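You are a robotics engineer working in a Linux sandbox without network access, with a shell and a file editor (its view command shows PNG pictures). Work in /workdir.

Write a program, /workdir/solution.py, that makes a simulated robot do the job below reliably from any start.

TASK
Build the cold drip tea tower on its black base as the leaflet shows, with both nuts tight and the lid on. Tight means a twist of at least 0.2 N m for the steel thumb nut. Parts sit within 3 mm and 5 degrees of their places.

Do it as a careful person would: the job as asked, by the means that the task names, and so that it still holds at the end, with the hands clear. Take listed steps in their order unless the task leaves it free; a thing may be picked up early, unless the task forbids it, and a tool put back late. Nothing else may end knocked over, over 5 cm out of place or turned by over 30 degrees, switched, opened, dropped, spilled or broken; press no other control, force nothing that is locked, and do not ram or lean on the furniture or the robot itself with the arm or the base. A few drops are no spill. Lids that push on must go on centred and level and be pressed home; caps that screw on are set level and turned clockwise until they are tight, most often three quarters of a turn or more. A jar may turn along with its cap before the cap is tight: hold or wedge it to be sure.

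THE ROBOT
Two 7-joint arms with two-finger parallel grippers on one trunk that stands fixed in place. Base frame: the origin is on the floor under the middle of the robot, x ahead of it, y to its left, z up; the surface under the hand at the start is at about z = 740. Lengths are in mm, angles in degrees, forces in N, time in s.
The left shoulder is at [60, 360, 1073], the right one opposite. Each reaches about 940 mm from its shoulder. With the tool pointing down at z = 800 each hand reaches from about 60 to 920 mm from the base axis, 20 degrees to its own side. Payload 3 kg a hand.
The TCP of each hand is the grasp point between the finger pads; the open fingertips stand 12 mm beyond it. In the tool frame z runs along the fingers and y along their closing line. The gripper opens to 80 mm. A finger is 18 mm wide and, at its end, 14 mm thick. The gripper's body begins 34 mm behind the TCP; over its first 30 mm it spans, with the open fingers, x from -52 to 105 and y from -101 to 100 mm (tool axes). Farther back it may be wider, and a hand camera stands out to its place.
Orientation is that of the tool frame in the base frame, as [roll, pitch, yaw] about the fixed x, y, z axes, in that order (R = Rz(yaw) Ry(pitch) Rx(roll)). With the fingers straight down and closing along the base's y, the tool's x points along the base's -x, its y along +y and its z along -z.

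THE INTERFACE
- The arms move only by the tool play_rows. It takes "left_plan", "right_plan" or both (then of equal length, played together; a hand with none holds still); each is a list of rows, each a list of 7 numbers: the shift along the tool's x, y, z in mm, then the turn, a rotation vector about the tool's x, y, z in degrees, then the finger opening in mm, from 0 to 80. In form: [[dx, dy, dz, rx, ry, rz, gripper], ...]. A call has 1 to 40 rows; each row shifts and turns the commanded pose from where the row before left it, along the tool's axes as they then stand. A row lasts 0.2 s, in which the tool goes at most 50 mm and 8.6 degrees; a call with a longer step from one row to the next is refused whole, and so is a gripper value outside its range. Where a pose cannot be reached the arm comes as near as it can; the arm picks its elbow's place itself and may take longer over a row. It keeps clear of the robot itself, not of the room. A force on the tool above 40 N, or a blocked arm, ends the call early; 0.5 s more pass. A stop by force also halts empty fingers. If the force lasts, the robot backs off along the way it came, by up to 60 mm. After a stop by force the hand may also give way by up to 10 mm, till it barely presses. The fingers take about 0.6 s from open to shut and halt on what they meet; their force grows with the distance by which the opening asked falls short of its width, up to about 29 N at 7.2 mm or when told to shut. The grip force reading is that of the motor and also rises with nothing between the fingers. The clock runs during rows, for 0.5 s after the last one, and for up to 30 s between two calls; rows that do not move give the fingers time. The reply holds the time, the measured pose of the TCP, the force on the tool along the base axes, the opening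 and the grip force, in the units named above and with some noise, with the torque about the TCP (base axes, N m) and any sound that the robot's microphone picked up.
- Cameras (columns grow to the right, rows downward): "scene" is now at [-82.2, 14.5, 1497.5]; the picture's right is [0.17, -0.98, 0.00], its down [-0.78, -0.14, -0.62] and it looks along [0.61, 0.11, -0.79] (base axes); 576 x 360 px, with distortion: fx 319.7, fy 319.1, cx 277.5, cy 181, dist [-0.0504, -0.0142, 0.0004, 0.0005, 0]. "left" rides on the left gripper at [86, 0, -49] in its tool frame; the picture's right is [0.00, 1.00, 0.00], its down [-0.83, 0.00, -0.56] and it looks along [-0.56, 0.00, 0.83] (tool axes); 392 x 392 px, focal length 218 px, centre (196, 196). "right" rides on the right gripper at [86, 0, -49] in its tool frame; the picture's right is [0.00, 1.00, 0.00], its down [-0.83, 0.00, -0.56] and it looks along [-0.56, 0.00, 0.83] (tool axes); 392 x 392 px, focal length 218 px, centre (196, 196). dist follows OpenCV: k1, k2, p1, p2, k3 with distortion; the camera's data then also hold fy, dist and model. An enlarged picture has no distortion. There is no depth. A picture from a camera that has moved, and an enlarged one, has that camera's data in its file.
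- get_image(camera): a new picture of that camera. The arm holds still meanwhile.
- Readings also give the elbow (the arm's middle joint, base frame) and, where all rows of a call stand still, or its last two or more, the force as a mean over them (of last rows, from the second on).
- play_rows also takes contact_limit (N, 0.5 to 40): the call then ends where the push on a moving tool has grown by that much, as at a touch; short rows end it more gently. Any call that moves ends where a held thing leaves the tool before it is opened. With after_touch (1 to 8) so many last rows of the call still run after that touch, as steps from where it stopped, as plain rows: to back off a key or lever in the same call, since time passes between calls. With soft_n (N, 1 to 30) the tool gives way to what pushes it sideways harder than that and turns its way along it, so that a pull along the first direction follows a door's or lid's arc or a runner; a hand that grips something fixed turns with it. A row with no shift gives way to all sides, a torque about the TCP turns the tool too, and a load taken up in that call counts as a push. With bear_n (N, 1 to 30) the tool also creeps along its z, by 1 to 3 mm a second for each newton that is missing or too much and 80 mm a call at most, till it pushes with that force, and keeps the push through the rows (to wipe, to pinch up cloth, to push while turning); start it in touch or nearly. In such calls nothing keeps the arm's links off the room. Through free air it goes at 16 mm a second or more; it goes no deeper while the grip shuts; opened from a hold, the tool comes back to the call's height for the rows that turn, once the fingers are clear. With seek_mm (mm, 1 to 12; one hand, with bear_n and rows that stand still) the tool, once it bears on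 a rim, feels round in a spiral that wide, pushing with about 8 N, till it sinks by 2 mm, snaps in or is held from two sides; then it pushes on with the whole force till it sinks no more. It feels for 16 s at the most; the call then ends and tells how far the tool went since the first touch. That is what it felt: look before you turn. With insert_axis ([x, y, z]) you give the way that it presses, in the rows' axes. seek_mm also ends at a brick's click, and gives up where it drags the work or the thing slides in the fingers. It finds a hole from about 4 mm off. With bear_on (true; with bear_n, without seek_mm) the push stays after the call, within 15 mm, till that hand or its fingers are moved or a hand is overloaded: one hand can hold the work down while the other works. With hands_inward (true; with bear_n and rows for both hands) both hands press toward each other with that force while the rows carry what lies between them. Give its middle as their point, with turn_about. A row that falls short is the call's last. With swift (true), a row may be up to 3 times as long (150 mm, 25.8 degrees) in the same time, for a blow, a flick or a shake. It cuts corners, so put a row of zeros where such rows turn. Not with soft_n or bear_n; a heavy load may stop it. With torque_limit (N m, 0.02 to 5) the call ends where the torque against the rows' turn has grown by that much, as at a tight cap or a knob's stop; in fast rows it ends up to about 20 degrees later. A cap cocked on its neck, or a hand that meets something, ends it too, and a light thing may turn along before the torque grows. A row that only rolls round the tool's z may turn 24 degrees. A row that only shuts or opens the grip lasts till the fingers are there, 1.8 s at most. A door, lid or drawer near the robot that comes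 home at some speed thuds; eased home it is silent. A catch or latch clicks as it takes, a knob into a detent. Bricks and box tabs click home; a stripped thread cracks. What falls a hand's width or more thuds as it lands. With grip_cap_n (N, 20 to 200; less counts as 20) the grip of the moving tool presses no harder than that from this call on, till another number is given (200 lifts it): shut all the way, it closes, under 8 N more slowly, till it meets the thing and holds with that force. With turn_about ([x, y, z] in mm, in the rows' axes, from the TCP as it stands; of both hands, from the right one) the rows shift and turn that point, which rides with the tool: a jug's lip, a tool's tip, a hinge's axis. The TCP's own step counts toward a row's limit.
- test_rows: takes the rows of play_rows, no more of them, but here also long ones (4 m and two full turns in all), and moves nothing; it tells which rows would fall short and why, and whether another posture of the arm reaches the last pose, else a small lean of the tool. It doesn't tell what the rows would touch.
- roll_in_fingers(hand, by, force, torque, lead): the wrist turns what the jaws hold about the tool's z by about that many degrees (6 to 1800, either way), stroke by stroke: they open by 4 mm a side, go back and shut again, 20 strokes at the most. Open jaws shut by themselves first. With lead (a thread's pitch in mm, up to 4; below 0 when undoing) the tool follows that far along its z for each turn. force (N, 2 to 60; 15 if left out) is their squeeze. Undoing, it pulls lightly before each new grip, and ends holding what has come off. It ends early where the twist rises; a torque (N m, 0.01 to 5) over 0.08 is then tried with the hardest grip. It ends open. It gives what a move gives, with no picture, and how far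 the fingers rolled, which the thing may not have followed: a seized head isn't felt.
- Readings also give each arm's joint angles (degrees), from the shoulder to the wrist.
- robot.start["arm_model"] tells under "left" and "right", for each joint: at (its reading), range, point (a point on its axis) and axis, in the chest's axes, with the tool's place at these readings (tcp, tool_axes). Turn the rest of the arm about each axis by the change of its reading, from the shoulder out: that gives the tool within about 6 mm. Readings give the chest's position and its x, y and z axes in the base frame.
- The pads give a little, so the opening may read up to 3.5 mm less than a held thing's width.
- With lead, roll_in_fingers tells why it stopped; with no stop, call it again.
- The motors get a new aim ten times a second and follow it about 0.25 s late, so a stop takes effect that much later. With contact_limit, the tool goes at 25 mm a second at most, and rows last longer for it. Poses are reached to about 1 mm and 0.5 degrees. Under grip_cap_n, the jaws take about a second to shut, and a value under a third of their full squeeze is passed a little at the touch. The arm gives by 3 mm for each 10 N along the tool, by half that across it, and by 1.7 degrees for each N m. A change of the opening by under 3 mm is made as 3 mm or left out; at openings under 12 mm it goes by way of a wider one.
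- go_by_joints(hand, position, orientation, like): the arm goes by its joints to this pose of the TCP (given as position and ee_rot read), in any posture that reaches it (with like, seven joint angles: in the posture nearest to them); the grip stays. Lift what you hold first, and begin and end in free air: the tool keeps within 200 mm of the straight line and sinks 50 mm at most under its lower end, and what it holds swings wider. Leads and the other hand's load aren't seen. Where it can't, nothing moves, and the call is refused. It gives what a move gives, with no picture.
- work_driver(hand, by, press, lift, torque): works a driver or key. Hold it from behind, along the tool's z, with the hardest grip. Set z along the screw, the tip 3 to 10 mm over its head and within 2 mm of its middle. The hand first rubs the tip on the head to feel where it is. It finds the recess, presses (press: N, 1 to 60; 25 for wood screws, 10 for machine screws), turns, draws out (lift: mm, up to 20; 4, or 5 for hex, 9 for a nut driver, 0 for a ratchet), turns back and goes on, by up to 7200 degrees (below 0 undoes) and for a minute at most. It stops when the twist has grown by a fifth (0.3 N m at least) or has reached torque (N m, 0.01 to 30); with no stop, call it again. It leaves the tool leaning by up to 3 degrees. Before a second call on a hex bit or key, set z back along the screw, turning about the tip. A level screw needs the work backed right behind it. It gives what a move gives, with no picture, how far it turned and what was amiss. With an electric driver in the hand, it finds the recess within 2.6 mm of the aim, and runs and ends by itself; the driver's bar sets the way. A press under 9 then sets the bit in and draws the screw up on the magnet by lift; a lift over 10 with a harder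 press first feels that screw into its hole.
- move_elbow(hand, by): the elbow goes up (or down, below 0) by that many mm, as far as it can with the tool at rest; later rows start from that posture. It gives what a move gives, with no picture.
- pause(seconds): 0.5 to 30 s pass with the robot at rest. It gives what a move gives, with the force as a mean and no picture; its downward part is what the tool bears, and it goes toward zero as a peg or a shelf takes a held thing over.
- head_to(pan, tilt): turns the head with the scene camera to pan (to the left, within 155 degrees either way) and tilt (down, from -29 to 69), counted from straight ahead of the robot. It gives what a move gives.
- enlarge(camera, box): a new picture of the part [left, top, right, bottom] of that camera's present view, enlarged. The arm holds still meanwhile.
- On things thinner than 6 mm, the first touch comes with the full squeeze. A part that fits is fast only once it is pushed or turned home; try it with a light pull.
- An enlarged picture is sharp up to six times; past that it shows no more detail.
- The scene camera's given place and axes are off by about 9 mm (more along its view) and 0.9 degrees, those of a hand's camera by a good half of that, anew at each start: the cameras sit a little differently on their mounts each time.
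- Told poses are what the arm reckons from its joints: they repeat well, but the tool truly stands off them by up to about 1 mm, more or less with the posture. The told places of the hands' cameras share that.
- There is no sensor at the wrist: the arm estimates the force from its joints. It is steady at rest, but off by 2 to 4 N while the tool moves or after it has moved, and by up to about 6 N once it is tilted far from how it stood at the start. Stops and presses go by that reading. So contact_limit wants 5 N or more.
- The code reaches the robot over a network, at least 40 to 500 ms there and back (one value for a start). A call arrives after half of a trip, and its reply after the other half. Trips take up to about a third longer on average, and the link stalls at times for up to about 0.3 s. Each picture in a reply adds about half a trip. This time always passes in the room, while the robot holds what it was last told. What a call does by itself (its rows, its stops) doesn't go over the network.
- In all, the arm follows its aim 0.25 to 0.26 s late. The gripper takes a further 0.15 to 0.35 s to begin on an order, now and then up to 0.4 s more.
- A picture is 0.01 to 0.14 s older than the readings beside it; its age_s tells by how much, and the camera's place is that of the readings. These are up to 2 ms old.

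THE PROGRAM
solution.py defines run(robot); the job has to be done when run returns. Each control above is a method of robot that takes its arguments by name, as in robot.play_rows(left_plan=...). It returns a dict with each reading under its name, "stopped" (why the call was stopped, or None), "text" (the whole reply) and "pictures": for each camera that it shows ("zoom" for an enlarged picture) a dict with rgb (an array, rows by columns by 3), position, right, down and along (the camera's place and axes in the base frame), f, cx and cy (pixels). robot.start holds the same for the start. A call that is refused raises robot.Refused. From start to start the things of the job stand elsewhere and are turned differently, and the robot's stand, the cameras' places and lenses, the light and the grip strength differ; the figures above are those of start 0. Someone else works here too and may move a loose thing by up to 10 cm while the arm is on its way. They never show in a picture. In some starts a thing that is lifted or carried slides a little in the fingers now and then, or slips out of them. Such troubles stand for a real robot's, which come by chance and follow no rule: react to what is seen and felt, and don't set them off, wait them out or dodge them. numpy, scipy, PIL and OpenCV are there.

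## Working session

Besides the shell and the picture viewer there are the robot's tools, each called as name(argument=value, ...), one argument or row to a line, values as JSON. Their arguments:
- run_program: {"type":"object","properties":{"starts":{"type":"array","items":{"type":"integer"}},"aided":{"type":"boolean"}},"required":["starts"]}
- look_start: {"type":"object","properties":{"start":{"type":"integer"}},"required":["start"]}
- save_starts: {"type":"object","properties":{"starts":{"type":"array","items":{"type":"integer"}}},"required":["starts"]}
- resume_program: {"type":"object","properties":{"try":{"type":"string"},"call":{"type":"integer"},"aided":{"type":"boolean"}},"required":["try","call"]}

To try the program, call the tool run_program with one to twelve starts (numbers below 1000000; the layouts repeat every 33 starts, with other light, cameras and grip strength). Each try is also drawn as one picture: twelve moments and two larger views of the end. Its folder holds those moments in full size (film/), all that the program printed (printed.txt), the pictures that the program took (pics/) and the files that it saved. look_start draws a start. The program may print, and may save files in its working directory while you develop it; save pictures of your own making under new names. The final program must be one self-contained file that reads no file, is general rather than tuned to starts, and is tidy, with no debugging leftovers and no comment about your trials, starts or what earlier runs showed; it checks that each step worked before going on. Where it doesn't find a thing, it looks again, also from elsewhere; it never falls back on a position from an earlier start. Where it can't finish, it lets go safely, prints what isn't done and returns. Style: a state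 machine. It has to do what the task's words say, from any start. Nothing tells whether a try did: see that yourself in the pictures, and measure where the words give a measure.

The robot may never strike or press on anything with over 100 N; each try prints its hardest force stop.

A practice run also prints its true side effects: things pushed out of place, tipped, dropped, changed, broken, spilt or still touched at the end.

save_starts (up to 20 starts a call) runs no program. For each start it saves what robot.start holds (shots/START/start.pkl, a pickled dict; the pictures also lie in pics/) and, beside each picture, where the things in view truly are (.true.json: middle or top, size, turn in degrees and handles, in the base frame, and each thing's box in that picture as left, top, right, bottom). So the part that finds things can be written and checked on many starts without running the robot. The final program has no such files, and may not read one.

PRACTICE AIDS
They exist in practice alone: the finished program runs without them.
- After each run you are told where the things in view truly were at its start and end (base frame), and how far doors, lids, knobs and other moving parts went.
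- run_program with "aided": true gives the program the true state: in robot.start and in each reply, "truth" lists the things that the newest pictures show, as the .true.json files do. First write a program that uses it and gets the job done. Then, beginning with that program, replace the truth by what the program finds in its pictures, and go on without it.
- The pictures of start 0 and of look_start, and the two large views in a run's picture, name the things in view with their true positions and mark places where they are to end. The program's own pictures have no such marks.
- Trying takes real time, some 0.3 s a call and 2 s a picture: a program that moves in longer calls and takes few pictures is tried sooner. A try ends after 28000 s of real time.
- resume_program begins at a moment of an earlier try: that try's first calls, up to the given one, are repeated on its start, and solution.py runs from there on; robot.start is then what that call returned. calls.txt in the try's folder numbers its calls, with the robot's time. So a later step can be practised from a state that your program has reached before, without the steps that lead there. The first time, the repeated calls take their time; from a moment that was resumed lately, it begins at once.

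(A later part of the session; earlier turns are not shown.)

View /workdir/v/scenes0.png

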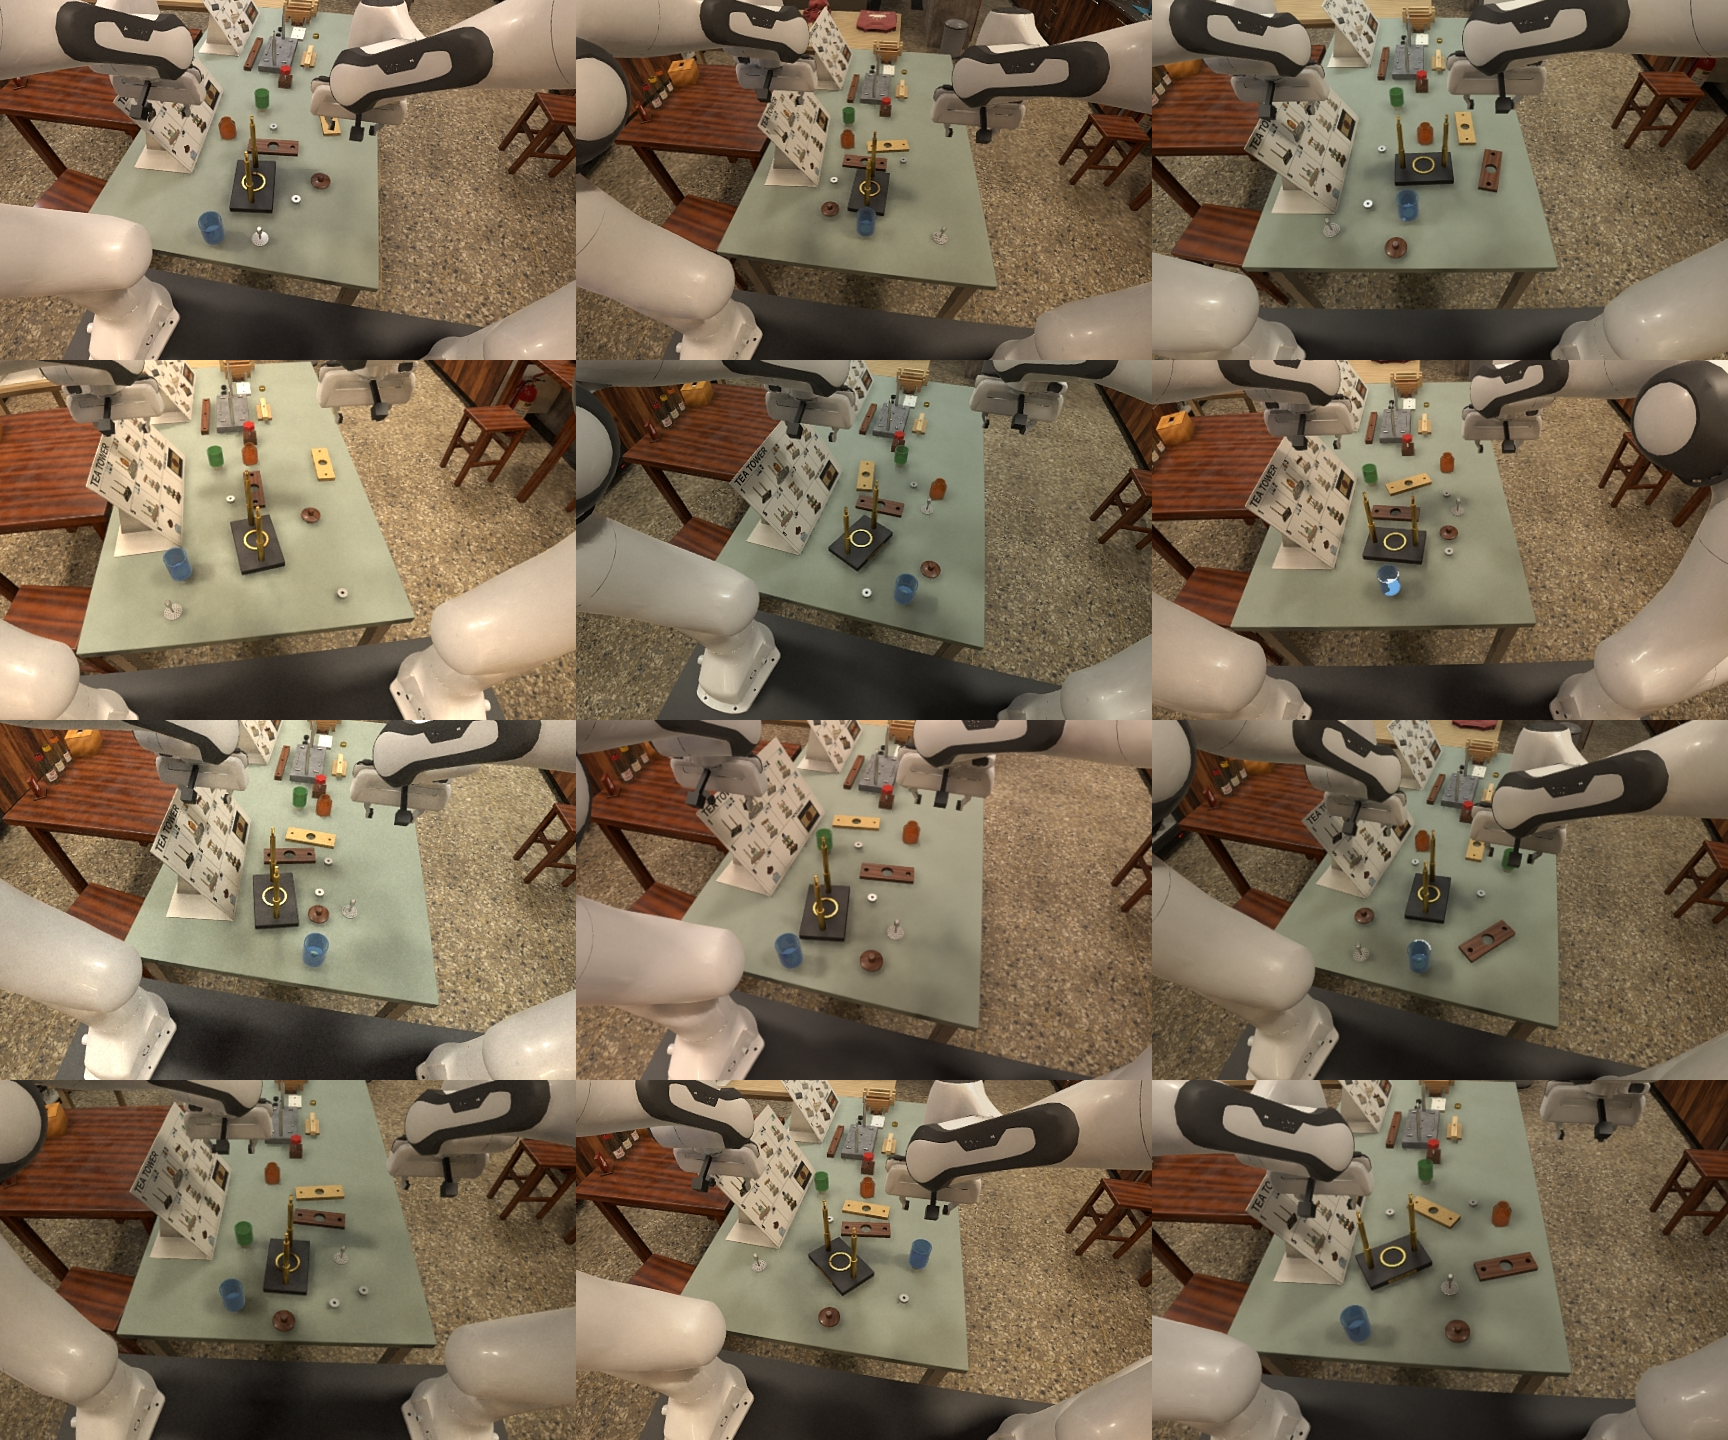

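```bash
cd /workdir; for n in flask green blue dark pale sieve lid nut leaflet; do echo == $n; grep $n truth_all.txt | python3 -c "
import sys,re
out=[]
for l in sys.stdin:
    m=re.search(r'\[(.*?)\] \[(.*?)\] (\S+) (\S+)',l)
    c=[float(x) for x in m.group(1).split(',')]
    out.append('(%d,%d,%d|%s %s)'%(c[0],c[1],c[2],m.group(3)[:-2],m.group(4)))
print(len(out),' '.join(out))
"; done; cut -d'[' -f1,3 truth_all.txt | grep '^  ' | cut -d']' -f1 | sort | uniq -c
```

```text
== flask
33 (665,319,773|128 0) (794,163,773|-74 0) (734,10,773|170 0) (864,-19,773|-96 0) (743,-60,773|29 0) (917,-81,773|10 0) (877,0,773|-9 0) (808,59,773|-155 0) (764,254,773|162 0) (825,58,773|151 0) (836,108,773|158 0) (680,-149,773|-26 0) (800,-165,773|-91 0) (857,88,773|-132 0) (824,-122,773|-158 0) (754,-192,773|160 0) (749,19,773|-79 0) (889,-251,773|49 0) (721,-143,773|46 0) (506,82,773|166 0) (750,20,773|-113 0) (897,182,773|-78 0) (803,218,773|-138 0) (752,118,773|148 0) (651,13,773|34 0) (772,167,773|37 0) (845,8,773|58 0) (831,-116,773|-82 0) (830,-125,773|-127 0) (837,-159,773|-23 0) (595,-242,773|98 0) (662,173,773|-14 0) (719,41,773|-154 0)
== green
33 (815,232,778|8 0) (926,177,778|-168 0) (911,116,778|148 0) (839,98,778|33 0) (877,99,778|-127 0) (832,206,778|112 0) (883,90,778|-5 0) (680,320,778|-28 0) (725,-63,778|22 0) (522,126,778|62 0) (817,277,778|28 0) (853,93,778|-17 0) (815,-73,778|85 0) (894,-103,778|104 0) (865,44,778|46 0) (822,-85,778|87 0) (820,141,778|-180 0) (798,-62,778|-34 0) (756,90,778|21 0) (782,40,778|-14 0) (920,-168,778|-5 0) (829,90,778|103 0) (889,48,778|-13 0) (876,49,778|-13 0) (789,-153,778|104 0) (898,244,778|0 0) (856,183,778|-140 0) (678,-227,778|115 0) (852,96,778|10 0) (911,223,778|-101 0) (882,-5,778|-131 0) (893,44,778|31 0) (655,182,778|0 0)
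== blue
33 (275,245,786|-36 0) (393,46,786|-19 0) (419,54,786|164 0) (402,191,786|-50 0) (300,-6,786|171 0) (369,104,786|-3 0) (282,-21,786|29 0) (269,278,786|-81 0) (286,133,786|-10 0) (308,133,786|-161 0) (522,-91,786|-152 0) (275,202,786|-106 0) (411,175,786|75 0) (520,115,786|-15 0) (637,227,786|35 0) (350,-261,786|169 0) (348,149,786|132 0) (378,-162,786|-177 0) (393,-106,786|-17 0) (469,-203,786|151 0) (540,18,786|66 0) (344,163,786|-63 0) (319,203,786|-175 0) (323,174,786|-51 0) (275,-63,786|-110 0) (401,217,786|-64 0) (432,283,786|-54 0) (342,68,786|-90 0) (301,139,786|78 0) (317,255,786|-176 0) (424,-263,786|80 0) (391,233,786|142 0) (488,-114,786|53 0)
== dark
33 (627,156,747|96 0) (693,81,747|89 0) (590,-198,747|167 0) (708,-20,747|1 0) (629,129,747|88 0) (669,108,747|-96 0) (630,89,747|-79 0) (626,105,747|97 0) (413,-33,747|-42 0) (630,-104,747|83 0) (642,85,747|97 0) (500,-153,747|107 0) (713,2,747|89 0) (643,-2,747|92 0) (662,82,747|90 0) (658,-95,747|82 0) (496,-132,747|-94 0) (799,77,747|-171 0) (539,-148,747|-161 0) (632,-190,747|-83 0) (631,-36,747|-95 0) (779,-141,747|174 0) (686,139,747|-103 0) (656,75,747|85 0) (837,-61,747|2 0) (527,-87,747|6 0) (645,-121,747|83 0) (696,84,747|75 0) (662,36,747|49 0) (649,-60,747|-94 0) (487,-126,747|2 0) (594,-184,747|110 0) (803,-95,747|164 0)
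== pale
33 (800,-11,747|-167 0) (798,1,747|102 0) (788,-131,747|-178 0) (809,-270,747|-2 0) (774,214,747|-171 0) (819,67,747|113 0) (726,31,747|86 0) (842,256,747|98 0) (818,59,747|0 0) (753,-108,747|-84 0) (740,98,747|86 0) (700,57,747|59 0) (794,143,747|9 0) (766,-182,747|86 0) (742,82,747|-91 0) (720,-337,747|-174 0) (812,-154,747|-164 0) (716,-187,747|172 0) (854,-19,747|-163 0) (816,-178,747|112 0) (779,144,747|-5 0) (741,110,747|84 0) (802,-17,747|98 0) (741,-127,747|-167 0) (642,-304,747|11 0) (857,-18,747|97 0) (690,128,747|59 0) (837,54,747|-54 0) (783,215,747|-177 0) (797,28,747|13 0) (763,-101,747|120 0) (695,-31,747|89 0) (827,119,747|80 0)
== sieve
33 (295,127,769|-129 0) (401,-183,769|-70 0) (374,265,769|117 0) (298,209,769|-111 0) (656,-33,769|118 0) (678,-105,769|-65 0) (447,-109,769|80 0) (419,43,769|-28 0) (280,298,769|56 0) (474,-161,769|-104 0) (435,387,769|127 0) (422,-4,769|-136 0) (648,169,769|-129 0) (398,191,769|-112 0) (294,7,769|-129 0) (500,29,769|133 0) (450,186,769|95 0) (291,-11,769|-60 0) (750,194,769|-168 0) (316,172,769|-42 0) (452,82,769|-86 0) (537,79,769|63 0) (547,-66,769|-136 0) (539,-147,769|-115 0) (401,54,769|-140 0) (367,20,769|175 0) (522,-58,769|-97 0) (473,-199,769|-6 0) (278,-32,769|-120 0) (464,-180,769|-160 0) (337,125,769|138 0) (281,-51,769|-111 0) (581,-112,769|129 0)
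== lid
33 (513,-10,756|109 0) (461,170,756|129 0) (319,84,756|0 0) (571,-184,756|-139 0) (411,-71,756|28 0) (576,-68,756|136 0) (421,-23,756|-179 0) (319,86,756|117 0) (405,338,756|-105 0) (265,1,756|-137 0) (299,137,756|15 0) (297,-27,756|-84 0) (698,-173,756|160 0) (438,-164,756|-23 0) (295,289,756|96 0) (327,-43,756|-48 0) (235,12,756|151 0) (287,-170,756|95 0) (613,223,756|112 0) (315,8,756|-4 0) (634,-190,756|-122 0) (536,205,756|-24 0) (563,212,756|100 0) (444,-159,756|-90 0) (291,-264,756|65 0) (739,-35,756|157 0) (348,-138,756|138 0) (476,-80,756|-21 0) (352,297,756|174 0) (330,-41,756|116 0) (315,-98,756|-147 0) (479,-123,756|-173 0) (441,278,756|-118 0)
== nut
66 (717,172,748|-129 0) (432,52,748|73 0) (585,180,748|160 0) (721,-62,748|-105 0) (455,172,748|-39 0) (677,153,748|88 0) (297,-215,748|45 0) (665,56,748|-46 0) (761,28,748|15 0) (286,96,748|-10 0) (757,-71,748|50 0) (497,-65,748|-25 0) (622,-35,748|-110 0) (494,-19,748|-77 0) (723,219,748|-88 0) (515,127,748|-96 0) (666,254,748|-82 0) (579,10,748|169 0) (359,-213,748|51 0) (318,-131,748|-19 0) (389,-59,748|14 0) (663,215,748|36 0) (743,-66,748|-90 0) (684,190,748|111 0) (601,-169,748|-61 0) (430,-3,748|103 0) (291,-66,748|76 0) (624,-194,748|-151 0) (651,-59,748|-141 0) (448,165,748|-11 0) (517,-197,748|43 0) (506,-320,748|87 0) (617,-187,748|18 0) (402,253,748|-69 0) (306,200,748|164 0) (449,-117,748|178 0) (386,213,748|-135 0) (425,133,748|-101 0) (540,-224,748|-87 0) (327,-88,748|85 0) (394,104,748|123 0) (568,141,748|-168 0) (337,257,748|85 0) (612,156,748|24 0) (673,11,748|167 0) (299,69,748|-97 0) (425,181,748|46 0) (261,39,748|-54 0) (311,-171,748|-49 0) (391,-95,748|109 0) (593,265,748|40 0) (512,239,748|146 0) (462,-111,748|-14 0) (522,195,748|110 0) (633,-154,748|-20 0) (551,-138,748|64 0) (504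,-155,748|-44 0) (596,173,748|79 0) (379,68,748|-111 0) (311,61,748|-175 0) (481,113,748|-86 0) (613,-131,748|-41 0) (297,98,748|-61 0) (631,60,748|3 0) (481,193,748|-34 0) (382,102,748|-159 0)
== leaflet
33 (681,489,873|3 0) (756,346,873|5 0) (639,354,873|-1 0) (701,304,873|2 0) (578,416,873|-2 0) (658,368,873|-2 0) (563,323,873|6 0) (673,495,873|-5 0) (691,434,873|-6 0) (669,312,873|-1 0) (727,436,873|-2 0) (623,377,873|1 0) (745,326,873|-2 0) (656,287,873|0 0) (647,398,873|-2 0) (672,185,873|-3 0) (725,383,873|-9 0) (599,310,873|0 0) (804,388,873|-4 0) (679,297,873|1 0) (630,301,873|0 0) (730,382,873|3 0) (707,395,873|-1 0) (600,385,873|9 0) (689,188,873|3 0) (744,443,873|-8 0) (758,353,873|-5 0) (644,330,873|0 0) (641,382,873|6 0) (613,283,873|0 0) (749,271,873|10 0) (704,346,873|1 0) (731,384,873|0 0)
     33      amber tea flask [56.0, 56.0, 66.0
     33      blue water glass [58.0, 58.0, 92.0
     33      dark lower shelf [164.0, 58.0, 14.0
     33      green leaf glass [52.0, 52.0, 76.0
     33      leaf sieve [44.0, 44.0, 58.0
     33      pale upper shelf [164.0, 58.0, 14.0
     66      steel thumb nut [26.0, 26.0, 16.0
     33      tea tower base [180.0, 120.0, 224.0
     33      tea tower leaflet [420.0, 193.0, 265.0
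     33      wooden tower lid [59.0, 59.0, 32.0
```

look_start(
  start=20,
)

```text
t: 0.0
left_position: [536.3, 169.6, 1077.1]
left_ee_rot: [180.0, 0.0, 180.0]
left_wrist_force: [0.0, 0.0, 0.0]
left_moment: [0.0, 0.0, 0.0]
left_gripper_width: 80.1
left_gripper_force: 0.1
left_joint angles: [16.9, -6.1, 4.8, 124.8, 0.6, 61.4, 21.3]
left_elbow: [104.1, 339.0, 1396.1]
right_position: [529.0, -251.1, 1088.8]
right_ee_rot: [180.0, 0.0, -180.0]
right_wrist_force: [0.0, 0.0, 0.0]
right_moment: [0.0, 0.0, 0.0]
right_gripper_width: 80.1
right_gripper_force: 0.1
right_joint angles: [5.9, -12.2, 6.9, 129.5, 1.6, 62.6, 11.9]
right_elbow: [72.1, -349.1, 1399.0]
chest position: [0.1, -0.0, 1073.0]
chest axes: [[1.0, -0.0002, 0.0], [0.0002, 1.0, 0.0], [0.0, 0.0, 1.0]]
head pan, tilt: [-14.0, 49.1]
pictures: runs/003_start20/pics/000_scene.png, runs/003_start20/pics/000_right.png, runs/003_start20/pics/000_left.png
```

View /workdir/runs/003_start20/pics/000_scene.png

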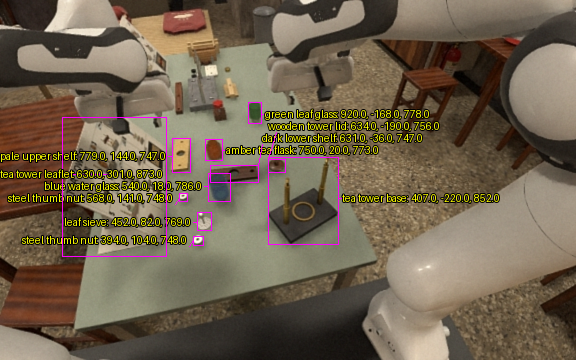

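```bash
cd /workdir; cat > solution.py <<'EOF'
import numpy as np, pickle
from scipy.spatial.transform import Rotation as Rot
from PIL import Image

def R_of(rpy): return Rot.from_euler('xyz', rpy, degrees=True).as_matrix()

class H:
    def __init__(s, robot): s.r=robot; s.last=robot.start; s.n=0
    def pose(s,h): return np.array(s.last[h+'_position']), R_of(s.last[h+'_ee_rot'])
    def move(s,h,p,R,g=80):
        p0,R0=s.pose(h)
        rv=Rot.from_matrix(R0.T@R).as_rotvec()
        n=int(max(np.ceil(np.linalg.norm(p-p0)/40),np.ceil(np.degrees(np.linalg.norm(rv))/7),1))
        rows=[];Rc=R0
        for i in range(n):
            d=Rc.T@((p-p0)/n)
            rows.append([*d,*np.degrees(rv/n),g]); Rc=Rc@Rot.from_rotvec(rv/n).as_matrix()
        rows=[[float(x) for x in r] for r in rows]
        s.last=s.r.play_rows(**{h+'_plan':rows})
        print(s.last['text'], list(s.last['pictures']))
    def save(s,res,name):
        for c,p in res['pictures'].items():
            Image.fromarray(p['rgb']).save(f'{name}_{c}.png')
        pickle.dump(res,open(name+'.pkl','wb'))

def cam_pose(pos, target):
    a=np.array(target,float)-pos; a/=np.linalg.norm(a)
    return a

def run(robot):
    h=H(robot)
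    T={t['name']:t for t in robot.start['truth']} if isinstance(robot.start['truth'],list) else robot.start['truth']
    print(T)
    c=np.array(T['tea tower leaflet']['centre'])
    D=R_of([180,0,180])
    h.move('left',np.array([350,520,1150.]),D)
    # camera looks along tool -x*0.56+z*0.83 ; yaw the tool by 90 so that it looks to +y
    R=Rot.from_euler('z',90,degrees=True).as_matrix()@Rot.from_euler('y',-25,degrees=True).as_matrix()@D
    along=R@np.array([-0.56,0,0.83])
    cp=c-along*400
    p=cp-R@np.array([86,0,-49])
    h.move('right',p,R)
    res=robot.get_image(camera='right'); h.save(res,'leaf')
    print(res['text'])
    k=0
    for y in (110,190):
        for x in (70,150,230):
            res=robot.enlarge(camera='right',box=[x,y,x+98,y+98]); h.save(res,f'z{k}'); k+=1
    print(res['text'])
    print({a:(b if a!='rgb' else b.shape) for a,b in res['pictures']['zoom'].items()})
EOF
```

```text
(no output)
```

run_program(
  starts=[0],
  aided=true,
)

```text
start 0: the program ran to its end; ended at 11 s after 9 calls; force stops 0; side effects: none; picture: runs/004_start0/film.png
truly, at the start (base frame, mm): tea tower base middle [459.0, 181.0, 852.0], turned 8.0 degrees; amber tea flask middle [665.0, 319.0, 773.0], turned 128.0 degrees; green leaf glass middle [815.0, 232.0, 778.0], turned 8.0 degrees; blue water glass middle [275.0, 245.0, 786.0], turned -36.0 degrees; dark lower shelf middle [627.0, 156.0, 747.0], turned 96.0 degrees; pale upper shelf middle [800.0, -11.0, 747.0], turned -167.0 degrees; leaf sieve middle [295.0, 127.0, 769.0], turned -129.0 degrees; wooden tower lid middle [513.0, -10.0, 756.0], turned 109.0 degrees; steel thumb nut middle [717.0, 172.0, 748.0], turned -129.0 degrees; steel thumb nut middle [432.0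, 52.0, 748.0], turned 73.0 degrees; tea tower leaflet middle [681.0, 489.0, 873.0], turned 3.0 degrees
truly, at the end (base frame, mm): tea tower base middle [459.0, 181.0, 852.0], turned 8.0 degrees; amber tea flask middle [665.0, 319.0, 773.0], turned 128.0 degrees; green leaf glass middle [815.0, 232.0, 778.0], turned 8.0 degrees; blue water glass middle [275.0, 245.0, 786.0], turned -36.0 degrees; dark lower shelf middle [627.0, 156.0, 747.0], turned 96.0 degrees; pale upper shelf middle [800.0, -11.0, 747.0], turned -167.0 degrees; leaf sieve middle [295.0, 127.0, 769.0], turned -129.0 degrees; wooden tower lid middle [513.0, -10.0, 756.0], turned 109.0 degrees; steel thumb nut middle [717.0, 172.0, 748.0], turned -129.0 degrees; steel thumb nut middle [432.0, 52.0, 748.0], turned 73.0 degrees; tea tower leaflet middle [681.0, 489.0, 873.0], turned 3.0 degrees; press screw middle [980.0, 175.0, 781.0], turned 0.0 degrees; screw stand middle [980.0, 175.0, 756.0], turned 0.0 degrees
ame': 'wooden tower lid', 'centre': [513.0, -10.0, 756.0], 'size': [59.0, 59.0, 32.0], 'yaw': 109.0, 'tilt': 0, 'foot_top_z': [740.0, 772.0]}, 'steel thumb nut': {'name': 'steel thumb nut', 'centre': [432.0, 52.0, 748.0], 'size': [26.0, 26.0, 16.0], 'yaw': 73.0, 'tilt': 0, 'foot_top_z': [740.0, 756.0]}, 'tea tower leaflet': {'name': 'tea tower leaflet', 'centre': [681.0, 489.0, 873.0], 'size': [420.0, 193.0, 265.0], 'yaw': 3.0, 'tilt': 0, 'foot_top_z': [740.0, 1005.0]}}
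t: 2.6
left_position: [350.3, 519.9, 1149.1]
left_ee_rot: [-180.0, 0.0, 180.0]
left_wrist_force: [-2.1, -0.2, 0.1]
left_moment: [-0.22, -0.23, 0.0]
left_gripper_width: 80.0
left_gripper_force: 0.1
left_joint angles: [-14.5, -42.7, -11.2, 144.9, -7.8, 77.4, -21.1]
left_elbow: [-94.0, 337.0, 1360.0]
right_position: [481.4, -60.6, 1002.8]
right_ee_rot: [180.0, 0.0, 180.0]
right_wrist_force: [-0.4, 0.6, 0.0]
right_moment: [-0.07, -0.03, -0.03]
right_gripper_width: 80.0
right_gripper_force: 0.0
right_joint angles: [29.7, -0.5, 5.7, 129.9, 0.1, 50.6, 35.4]
right_elbow: [125.0, -314.1, 1389.8]
left joints allow a turn about the tool's z of: [240.0, -210.0]
chest position: [-0.3, 0.1, 1073.3]
chest axes: [[1.0, 0.0, 0.0001], [0.0, 1.0, 0.0], [-0.0001, 0.0, 1.0]]
head pan, tilt: [10.0, 52.0] []
t: 6.5
left_position: [350.7, 520.0, 1149.9]
left_ee_rot: [-180.0, 0.0, 180.0]
left_wrist_force: [-1.4, 0.4, -0.6]
left_moment: [-0.16, -0.12, 0.01]
left_gripper_width: 80.0
left_gripper_force: 0.0
left_joint angles: [-14.5, -42.7, -11.2, 144.7, -7.7, 77.5, -21.0]
left_elbow: [-94.0, 337.0, 1360.0]
right_position: [668.1, 226.2, 1066.4]
right_ee_rot: [178.8, 23.5, -95.9]
right_wrist_force: [0.8, 1.9, 0.2]
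right_moment: [-0.02, 0.23, 0.08]
right_gripper_width: 80.0
right_gripper_force: 0.0
right_joint angles: [35.0, 63.6, 19.7, 26.5, -0.9, 74.4, -42.9]
right_elbow: [304.0, -155.0, 1144.0]
right hand out of reach, approached as far as the arm can: row 14 (row 14: the arm is stretched; short by 23.0 mm and 6.0 degrees)
right joints allow a turn about the tool's z of: [160.0, -170.0]
chest position: [-0.2, 0.1, 1073.3]
chest axes: [[1.0, 0.0, 0.0], [0.0, 1.0, 0.0], [0.0, 0.0, 1.0]]
head pan, tilt: [10.0, 52.0] []
taken
4.00 times; it has an f, cx and cy of its own
{'position': array([ 658.8,  128.6, 1077.6]), 'right': array([-0.9954,  0.0949,  0.0191]), 'down': array([0.0666, 0.5284, 0.8464]), 'along': array([ 0.0703,  0.8437, -0.5321]), 'f': 873.3, 'cx': -136.0, 'cy': 24.0, 'age_s': 0.028, 'rgb': (392, 392, 3)}
```

```bash
cd /workdir; ls -R runs/004_start0; cat runs/004_start0/calls.txt
```

```text
runs/004_start0:
calls.txt
film
film.png
leaf.pkl
leaf_right.png
pics
printed.txt
solution.py
z0.pkl
z0_zoom.png
z1.pkl
z1_zoom.png
z2.pkl
z2_zoom.png
z3.pkl
z3_zoom.png
z4.pkl
z4_zoom.png
z5.pkl
z5_zoom.png

runs/004_start0/film:
00_0s.png
01_0s.png
02_0s.png
03_7s.png
04_7s.png
05_7s.png
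06_7s.png
07_7s.png
08_7s.png
09_11s.png
10_11s.png
11_11s.png

runs/004_start0/pics:
000_left.json
000_left.png
000_right.json
000_right.png
000_scene.json
000_scene.png
004_right.json
004_right.png
005_zoom.json
005_zoom.png
006_zoom.json
006_zoom.png
007_zoom.json
007_zoom.png
008_zoom.json
008_zoom.png
009_zoom.json
009_zoom.png
010_zoom.json
010_zoom.png
1 2.6 s play_rows
2 6.5 s play_rows
3 6.9 s get_image
4 7.5 s enlarge
5 8.1 s enlarge
6 8.7 s enlarge
7 9.2 s enlarge
8 9.8 s enlarge
9 10.3 s enlarge
```

View /workdir/runs/004_start0/film.png

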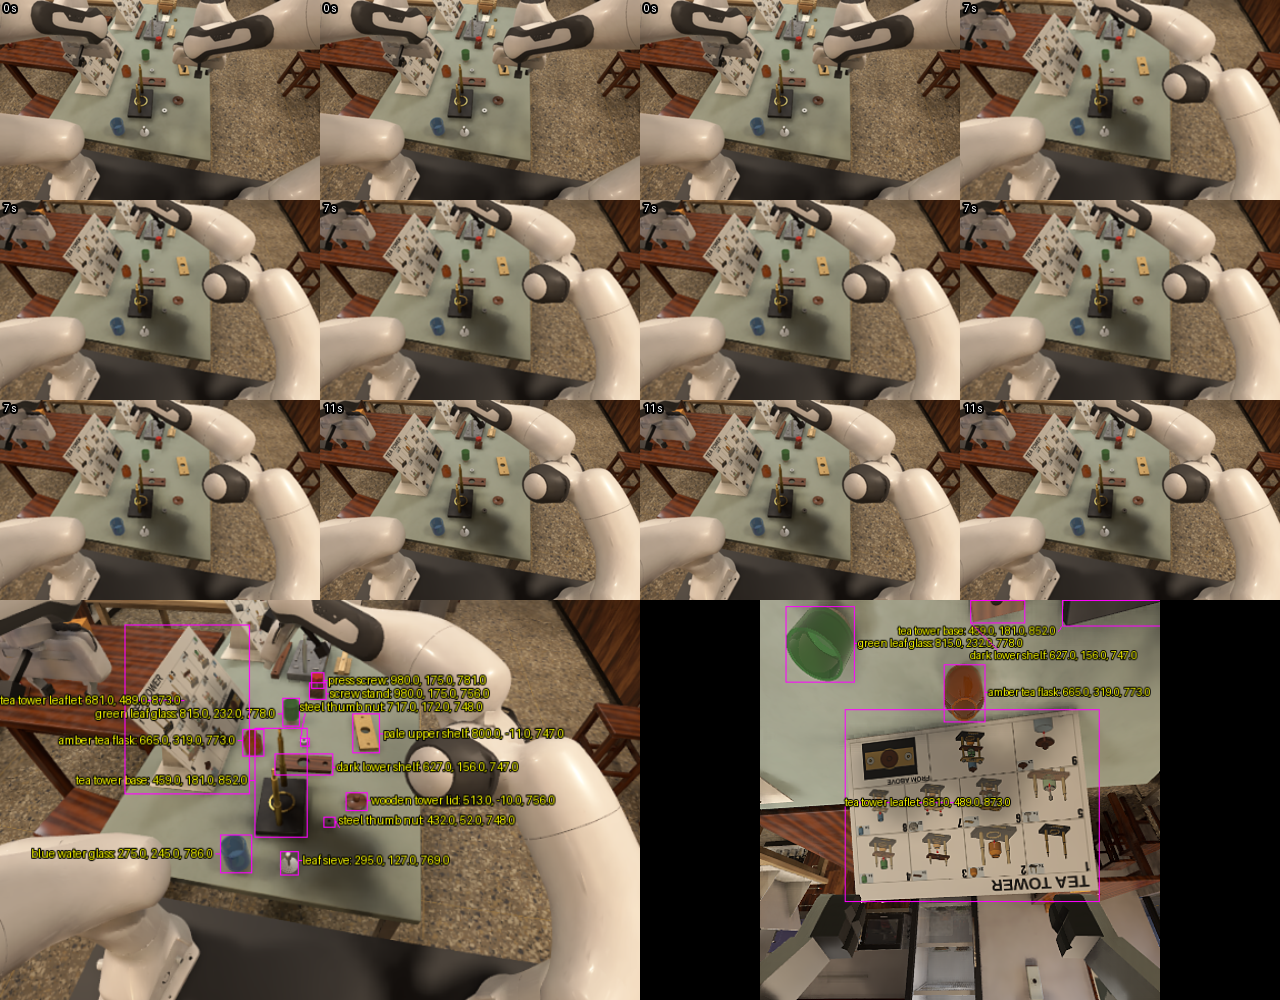

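```bash
cd /workdir; python3 -c "
from PIL import Image
W=Image.new('RGB',((160+98)*4,(80+98)*4))
k=0
for y in (110,190):
    for x in (70,150,230):
        W.paste(Image.open(f'runs/004_start0/z{k}_zoom.png'),((x-70)*4,(y-110)*4)); k+=1
W=W.rotate(180); W=W.resize((int(W.width*1.8),int(W.height*1.8)),Image.LANCZOS); W.save('v/leaf.png')
"
```

```text
(no output)
```

View /workdir/v/leaf.png

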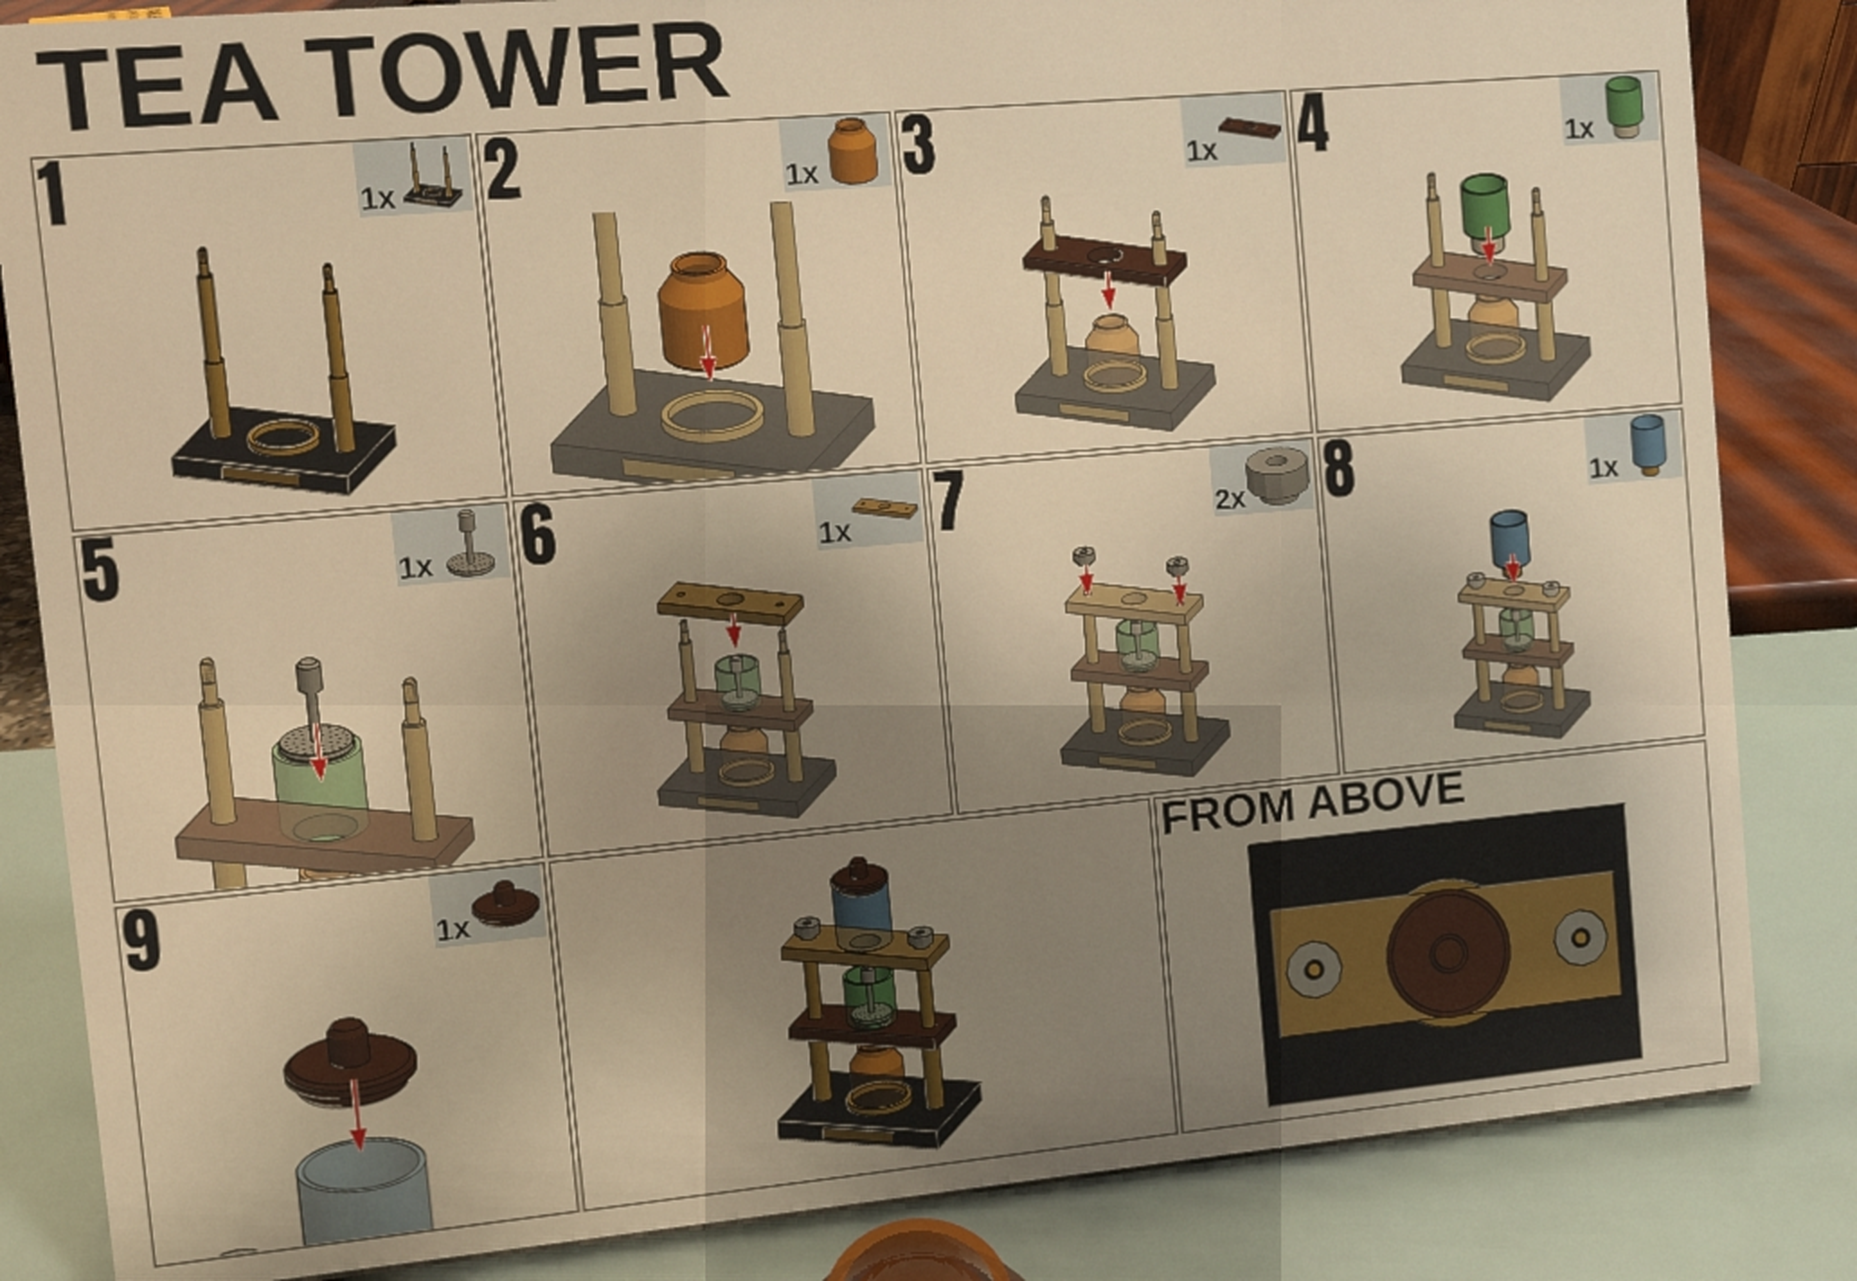

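```bash
cd /workdir; python3 -c "
import pickle,numpy as np
from scipy.spatial.transform import Rotation as Rot
for i in range(0,33,2):
    s=pickle.load(open(f'shots/{i}/start.pkl','rb'))
    o=[i]
    for h in ('left','right'):
        p=s['pictures'][h]; R=Rot.from_euler('xyz',s[h+'_ee_rot'],degrees=True).as_matrix()
        o+= [np.round(R.T@(p['position']-s[h+'_position']),1), np.round(R.T@p['along'],3), p['f'],p['cx'],p['cy'],p.get('dist'),p['rgb'].shape]
    p=s['pictures']['scene']
    print(*o, '|', p['position'],p['f'],p['cx'],p['cy'],p['rgb'].shape, s['chest position'])
"
mkdir -p dev; cat > dev/h.py <<'EOF'
import numpy as np, pickle
from scipy.spatial.transform import Rotation as Rot
from PIL import Image
def R_of(rpy): return Rot.from_euler('xyz', rpy, degrees=True).as_matrix()
def Rz(a): return Rot.from_euler('z',a,degrees=True).as_matrix()
def Ry(a): return Rot.from_euler('y',a,degrees=True).as_matrix()
def Rx(a): return Rot.from_euler('x',a,degrees=True).as_matrix()
D=R_of([180,0,180])
CAM=np.array([86,0,-49.]); ALONG=np.array([-0.5616,0,0.8274])
class H:
    def __init__(s, robot): s.r=robot; s.last=robot.start; s.log=[]; s.g={'left':80,'right':80}
    def pose(s,h): return np.array(s.last[h+'_position']), R_of(s.last[h+'_ee_rot'])
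    def move(s,h,p,R,g=None,step=40,**kw):
        if g is not None: s.g[h]=g
        p=np.array(p,float)
        p0,R0=s.pose(h)
        rv=Rot.from_matrix(R0.T@R).as_rotvec()
        n=int(max(np.ceil(np.linalg.norm(p-p0)/step),np.ceil(np.degrees(np.linalg.norm(rv))/7),1))
        rows=[];Rc=R0
        for i in range(n):
            d=Rc.T@((p-p0)/n)
            rows.append([*d,*np.degrees(rv/n),s.g[h]]); Rc=Rc@Rot.from_rotvec(rv/n).as_matrix()
        rows=[[float(x) for x in r] for r in rows]
        s.last=s.r.play_rows(**{h+'_plan':rows},**kw)
        s.show(h,p)
    def show(s,h,p=None):
        L=s.last
        extra=[l for l in L['text'].split('\n') if not l.startswith(('t:','left_','right_','chest','head','left joints','right joints'))]
        print(L['t'],h,'' if p is None else np.round(p,1),L[h+'_position'],L[h+'_ee_rot'],'F',L[h+'_wrist_force'],'M',L[h+'_moment'],'w',L[h+'_gripper_width'],L[h+'_gripper_force'],L[h+'_joint angles'],L['stopped'],extra)
    def save(s,res,name):
        for c,p in res['pictures'].items():
            Image.fromarray(p['rgb']).save(f'{name}.png')
        pickle.dump((res,s.last),open(name+'.pkl','wb'))
    def aim(s,h,target,dist,yaw,tilt=0):
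        R=Rz(yaw)@Ry(-tilt)@D
        s.move(h,np.array(target,float)-R@ALONG*dist-R@CAM,R)
    def shot(s,h,name,target=None,size=None):
        res=s.r.get_image(camera=h)
        if target is None: s.save(res,name); return
        s.save(res,name+'_full')
        p=res['pictures'][h]; d=np.array(target)-p['position']; z=d@p['along']
        u=p['cx']+p['f']*(d@p['right'])/z; v=p['cy']+p['f']*(d@p['down'])/z
        r=max(33,size/2*p['f']/z)
        box=[int(max(0,u-r)),int(max(0,v-r)),int(min(392,u+r)),int(min(392,v+r))]
        s.save(s.r.enlarge(camera=h,box=box),name)
def truth(res):
    T={}
    for t in res['truth']:
        n=t['name']
        if n in T: n+='2'
        T[n]=t
    return T
EOF
cat > dev/e1.py <<'EOF'
def run(robot):
    h=H(robot)
    T=truth(robot.start)
    C=lambda n: np.array(T[n]['centre'])
    h.move('left',[350,520,1150.],D)
    # side views with right camera
    b=C('tea tower base')
    h.move('right',[481,-150,1050],Rz(98)@D)
    h.aim('right',b,300,98,40)
    h.shot('right','base_side')
    ax=np.array([np.cos(np.radians(8)),np.sin(np.radians(8)),0])
    for sgn in (1,-1):
        h.shot('right',f'post{sgn}_top',b+sgn*62*ax+[0,0,95],60)
        h.shot('right',f'post{sgn}_mid',b+sgn*62*ax+[0,0,0],60)
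    h.shot('right','post_foot',b+62*ax+[0,0,-90],80)
    h.shot('right','ring',b+[0,0,-90],100)
    h.shot('right','nut_side',C('steel thumb nut2'),40)
    for n,nm in (('blue water glass','blue'),('leaf sieve','sieve'),('wooden tower lid','lid'),('steel thumb nut2','nut')):
        c=C(n)
        p,R=h.pose('right'); h.move('right',[p[0],p[1],max(p[2],900)],R)
        R=Rz(98)@Ry(-35)@D
        pp=c-R@ALONG*260-R@CAM
        pp[2]=max(pp[2],850)
        h.move('right',pp,R)
        h.shot('right',nm+'_side',c,T[n]['size'][2]*0.6+T[n]['size'][0]*0.8)
    h.move('right',[481,-100,1050],Rz(98)@D)
    for n,nm in (('amber tea flask','flask'),('green leaf glass','green')):
        c=C(n)
        R=Rz(60)@Ry(-35)@D
        pp=c-R@ALONG*280-R@CAM
        pp[2]=max(pp[2],860)
        h.move('right',[pp[0],pp[1],1050],R)
        h.move('right',pp+[30,-30,0],R)
        h.shot('right',nm+'_side',c,T[n]['size'][2]*0.6+T[n]['size'][0]*0.8)
    h.move('right',[600,0,1050],D)
    for n,nm in (('dark lower shelf','dark'),('pale upper shelf','pale')):
        c=C(n)
        h.aim('right',c,260,0,-20)
        h.shot('right',nm+'_top',c,190)
    h.move('right',[500,-60,1100],D)
    h.aim('right',b,330,0,-34)
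    h.shot('right','base_top',b-[0,0,90],220)
EOF
cat dev/h.py dev/e1.py > solution.py
```

```text
0 [ 85.6  -0.6 -49.4] [-0.561  0.001  0.828] 218.3 196.0 196.0 None (392, 392, 3) [ 86.4   0.8 -49.5] [-0.562  0.001  0.827] 218.3 196.0 196.0 None (392, 392, 3) | [ -82.2   14.5 1497.5] 319.7 277.5 181.0 (360, 576, 3) [-0.2, 0.1, 1073.3]
2 [ 85.7  -0.9 -49.6] [-0.562  0.     0.827] 218.3 196.0 196.0 None (392, 392, 3) [ 86.1   0.6 -49.5] [-0.562 -0.     0.827] 218.3 196.0 196.0 None (392, 392, 3) | [-7.9400e+01  9.0000e-01  1.4996e+03] 315.0 277.5 181.0 (360, 576, 3) [-0.0, 0.0, 1073.1]
4 [ 84.9  -0.  -49.5] [-0.562  0.001  0.827] 218.3 196.0 196.0 None (392, 392, 3) [ 86.8   0.5 -49.2] [-0.561 -0.     0.828] 218.3 196.0 196.0 None (392, 392, 3) | [ -85.7   20.8 1495. ] 291.7 277.5 181.0 (360, 576, 3) [-0.1, 0.0, 1073.2]
6 [ 85.6  -0.4 -49.6] [-0.561  0.002  0.828] 218.3 196.0 196.0 None (392, 392, 3) [ 86.3   0.1 -49.1] [-0.561  0.002  0.828] 218.3 196.0 196.0 None (392, 392, 3) | [ -83.    14.4 1496.5] 313.8 277.5 181.0 (360, 576, 3) [-0.1, 0.0, 1073.1]
8 [ 85.1  -0.  -49.5] [-0.563 -0.     0.827] 218.3 196.0 196.0 None (392, 392, 3) [ 86.9  -0.3 -49.4] [-0.563 -0.001  0.826] 218.3 196.0 196.0 None (392, 392, 3) | [ -82.4   20.7 1499. ] 301.7 277.5 181.0 (360, 576, 3) [-0.1, -0.1, 1073.1]
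10 [ 85.   -0.5 -49.7] [-0.562 -0.001  0.827] 218.3 196.0 196.0 None (392, 392, 3) [ 86.8   0.2 -49.3] [-0.562 -0.     0.827] 218.3 196.0 196.0 None (392, 392, 3) | [ -81.9   15.6 1498.2] 303.8 277.5 181.0 (360, 576, 3) [-0.1, -0.0, 1073.0]
12 [ 85.4   0.4 -49.7] [-0.562 -0.001  0.827] 218.3 196.0 196.0 None (392, 392, 3) [ 86.7  -0.4 -49.4] [-0.562 -0.     0.827] 218.3 196.0 196.0 None (392, 392, 3) | [-7.6200e+01 -7.0000e-01  1.5039e+03] 295.5 277.5 181.0 (360, 576, 3) [0.1, -0.0, 1073.0]
14 [ 85.8  -0.9 -49.5] [-0.563  0.     0.827] 218.3 196.0 196.0 None (392, 392, 3) [ 86.1   0.8 -49. ] [-0.564 -0.     0.826] 218.3 196.0 196.0 None (392, 392, 3) | [ -80.9   11.7 1498.6] 295.2 277.5 181.0 (360, 576, 3) [-0.1, -0.0, 1073.1]
16 [ 86.4  -0.5 -49.4] [-0.562 -0.001  0.827] 218.3 196.0 196.0 None (392, 392, 3) [ 85.5   0.4 -49.3] [-0.561 -0.001  0.828] 218.3 196.0 196.0 None (392, 392, 3) | [ -84.4   11.3 1494.4] 283.4 277.5 181.0 (360, 576, 3) [-0.0, -0.1, 1072.9]
18 [ 87.3  -0.2 -49.2] [-0.563  0.002  0.826] 218.3 196.0 196.0 None (392, 392, 3) [ 85.2  -0.3 -49.3] [-0.562  0.002  0.827] 218.3 196.0 196.0 None (392, 392, 3) | [ -77.8    9.5 1502.3] 320.9 277.5 181.0 (360, 576, 3) [-0.0, -0.0, 1073.1]
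20 [ 87.   -0.1 -50. ] [-0.562 -0.     0.827] 218.3 196.0 196.0 None (392, 392, 3) [ 85.5   0.2 -49.5] [-0.563  0.     0.826] 218.3 196.0 196.0 None (392, 392, 3) | [ -80.4  -20.9 1501.6] 287.5 277.5 181.0 (360, 576, 3) [0.1, -0.0, 1073.0]
22 [ 85.5  -0.7 -49.6] [-0.562 -0.     0.827] 218.3 196.0 196.0 None (392, 392, 3) [ 86.3   0.9 -49.3] [-0.562 -0.001  0.827] 218.3 196.0 196.0 None (392, 392, 3) | [ -79.9    3.6 1499. ] 282.8 277.5 181.0 (360, 576, 3) [0.0, -0.1, 1073.1]
24 [ 86.5  -0.2 -49.6] [-0.561  0.001  0.828] 218.3 196.0 196.0 None (392, 392, 3) [ 85.4   0.1 -49.4] [-0.562  0.001  0.828] 218.3 196.0 196.0 None (392, 392, 3) | [ -85.8  -26.6 1496.9] 323.5 277.5 181.0 (360, 576, 3) [0.1, -0.1, 1072.9]
26 [ 86.4   1.  -49.6] [-0.562 -0.002  0.827] 218.3 196.0 196.0 None (392, 392, 3) [ 85.5  -0.7 -49.3] [-0.562 -0.     0.827] 218.3 196.0 196.0 None (392, 392, 3) | [ -82.3   15.8 1497.6] 298.4 277.5 181.0 (360, 576, 3) [0.0, 0.1, 1073.0]
28 [ 85.3  -0.2 -49.6] [-0.563 -0.001  0.826] 218.3 196.0 196.0 None (392, 392, 3) [ 86.6   0.2 -49.4] [-0.562 -0.001  0.827] 218.3 196.0 196.0 None (392, 392, 3) | [ -85.6   20.9 1495.1] 307.1 277.5 181.0 (360, 576, 3) [-0.0, -0.1, 1073.1]
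30 [ 83.2  -0.1 -47.3] [-0.561 -0.     0.828] 218.3 196.0 196.0 None (392, 392, 3) [ 86.7   0.3 -49. ] [-0.561 -0.     0.828] 218.3 196.0 196.0 None (392, 392, 3) | [ -79.2   -5.  1500. ] 290.3 277.5 181.0 (360, 576, 3) [0.0, 0.1, 1073.0]
32 [ 85.9  -1.2 -49.7] [-0.563 -0.001  0.827] 218.3 196.0 196.0 None (392, 392, 3) [ 85.9   0.7 -49.1] [-0.564 -0.001  0.826] 218.3 196.0 196.0 None (392, 392, 3) | [ -76.8   11.5 1504.2] 317.7 277.5 181.0 (360, 576, 3) [0.1, 0.1, 1072.9]
```

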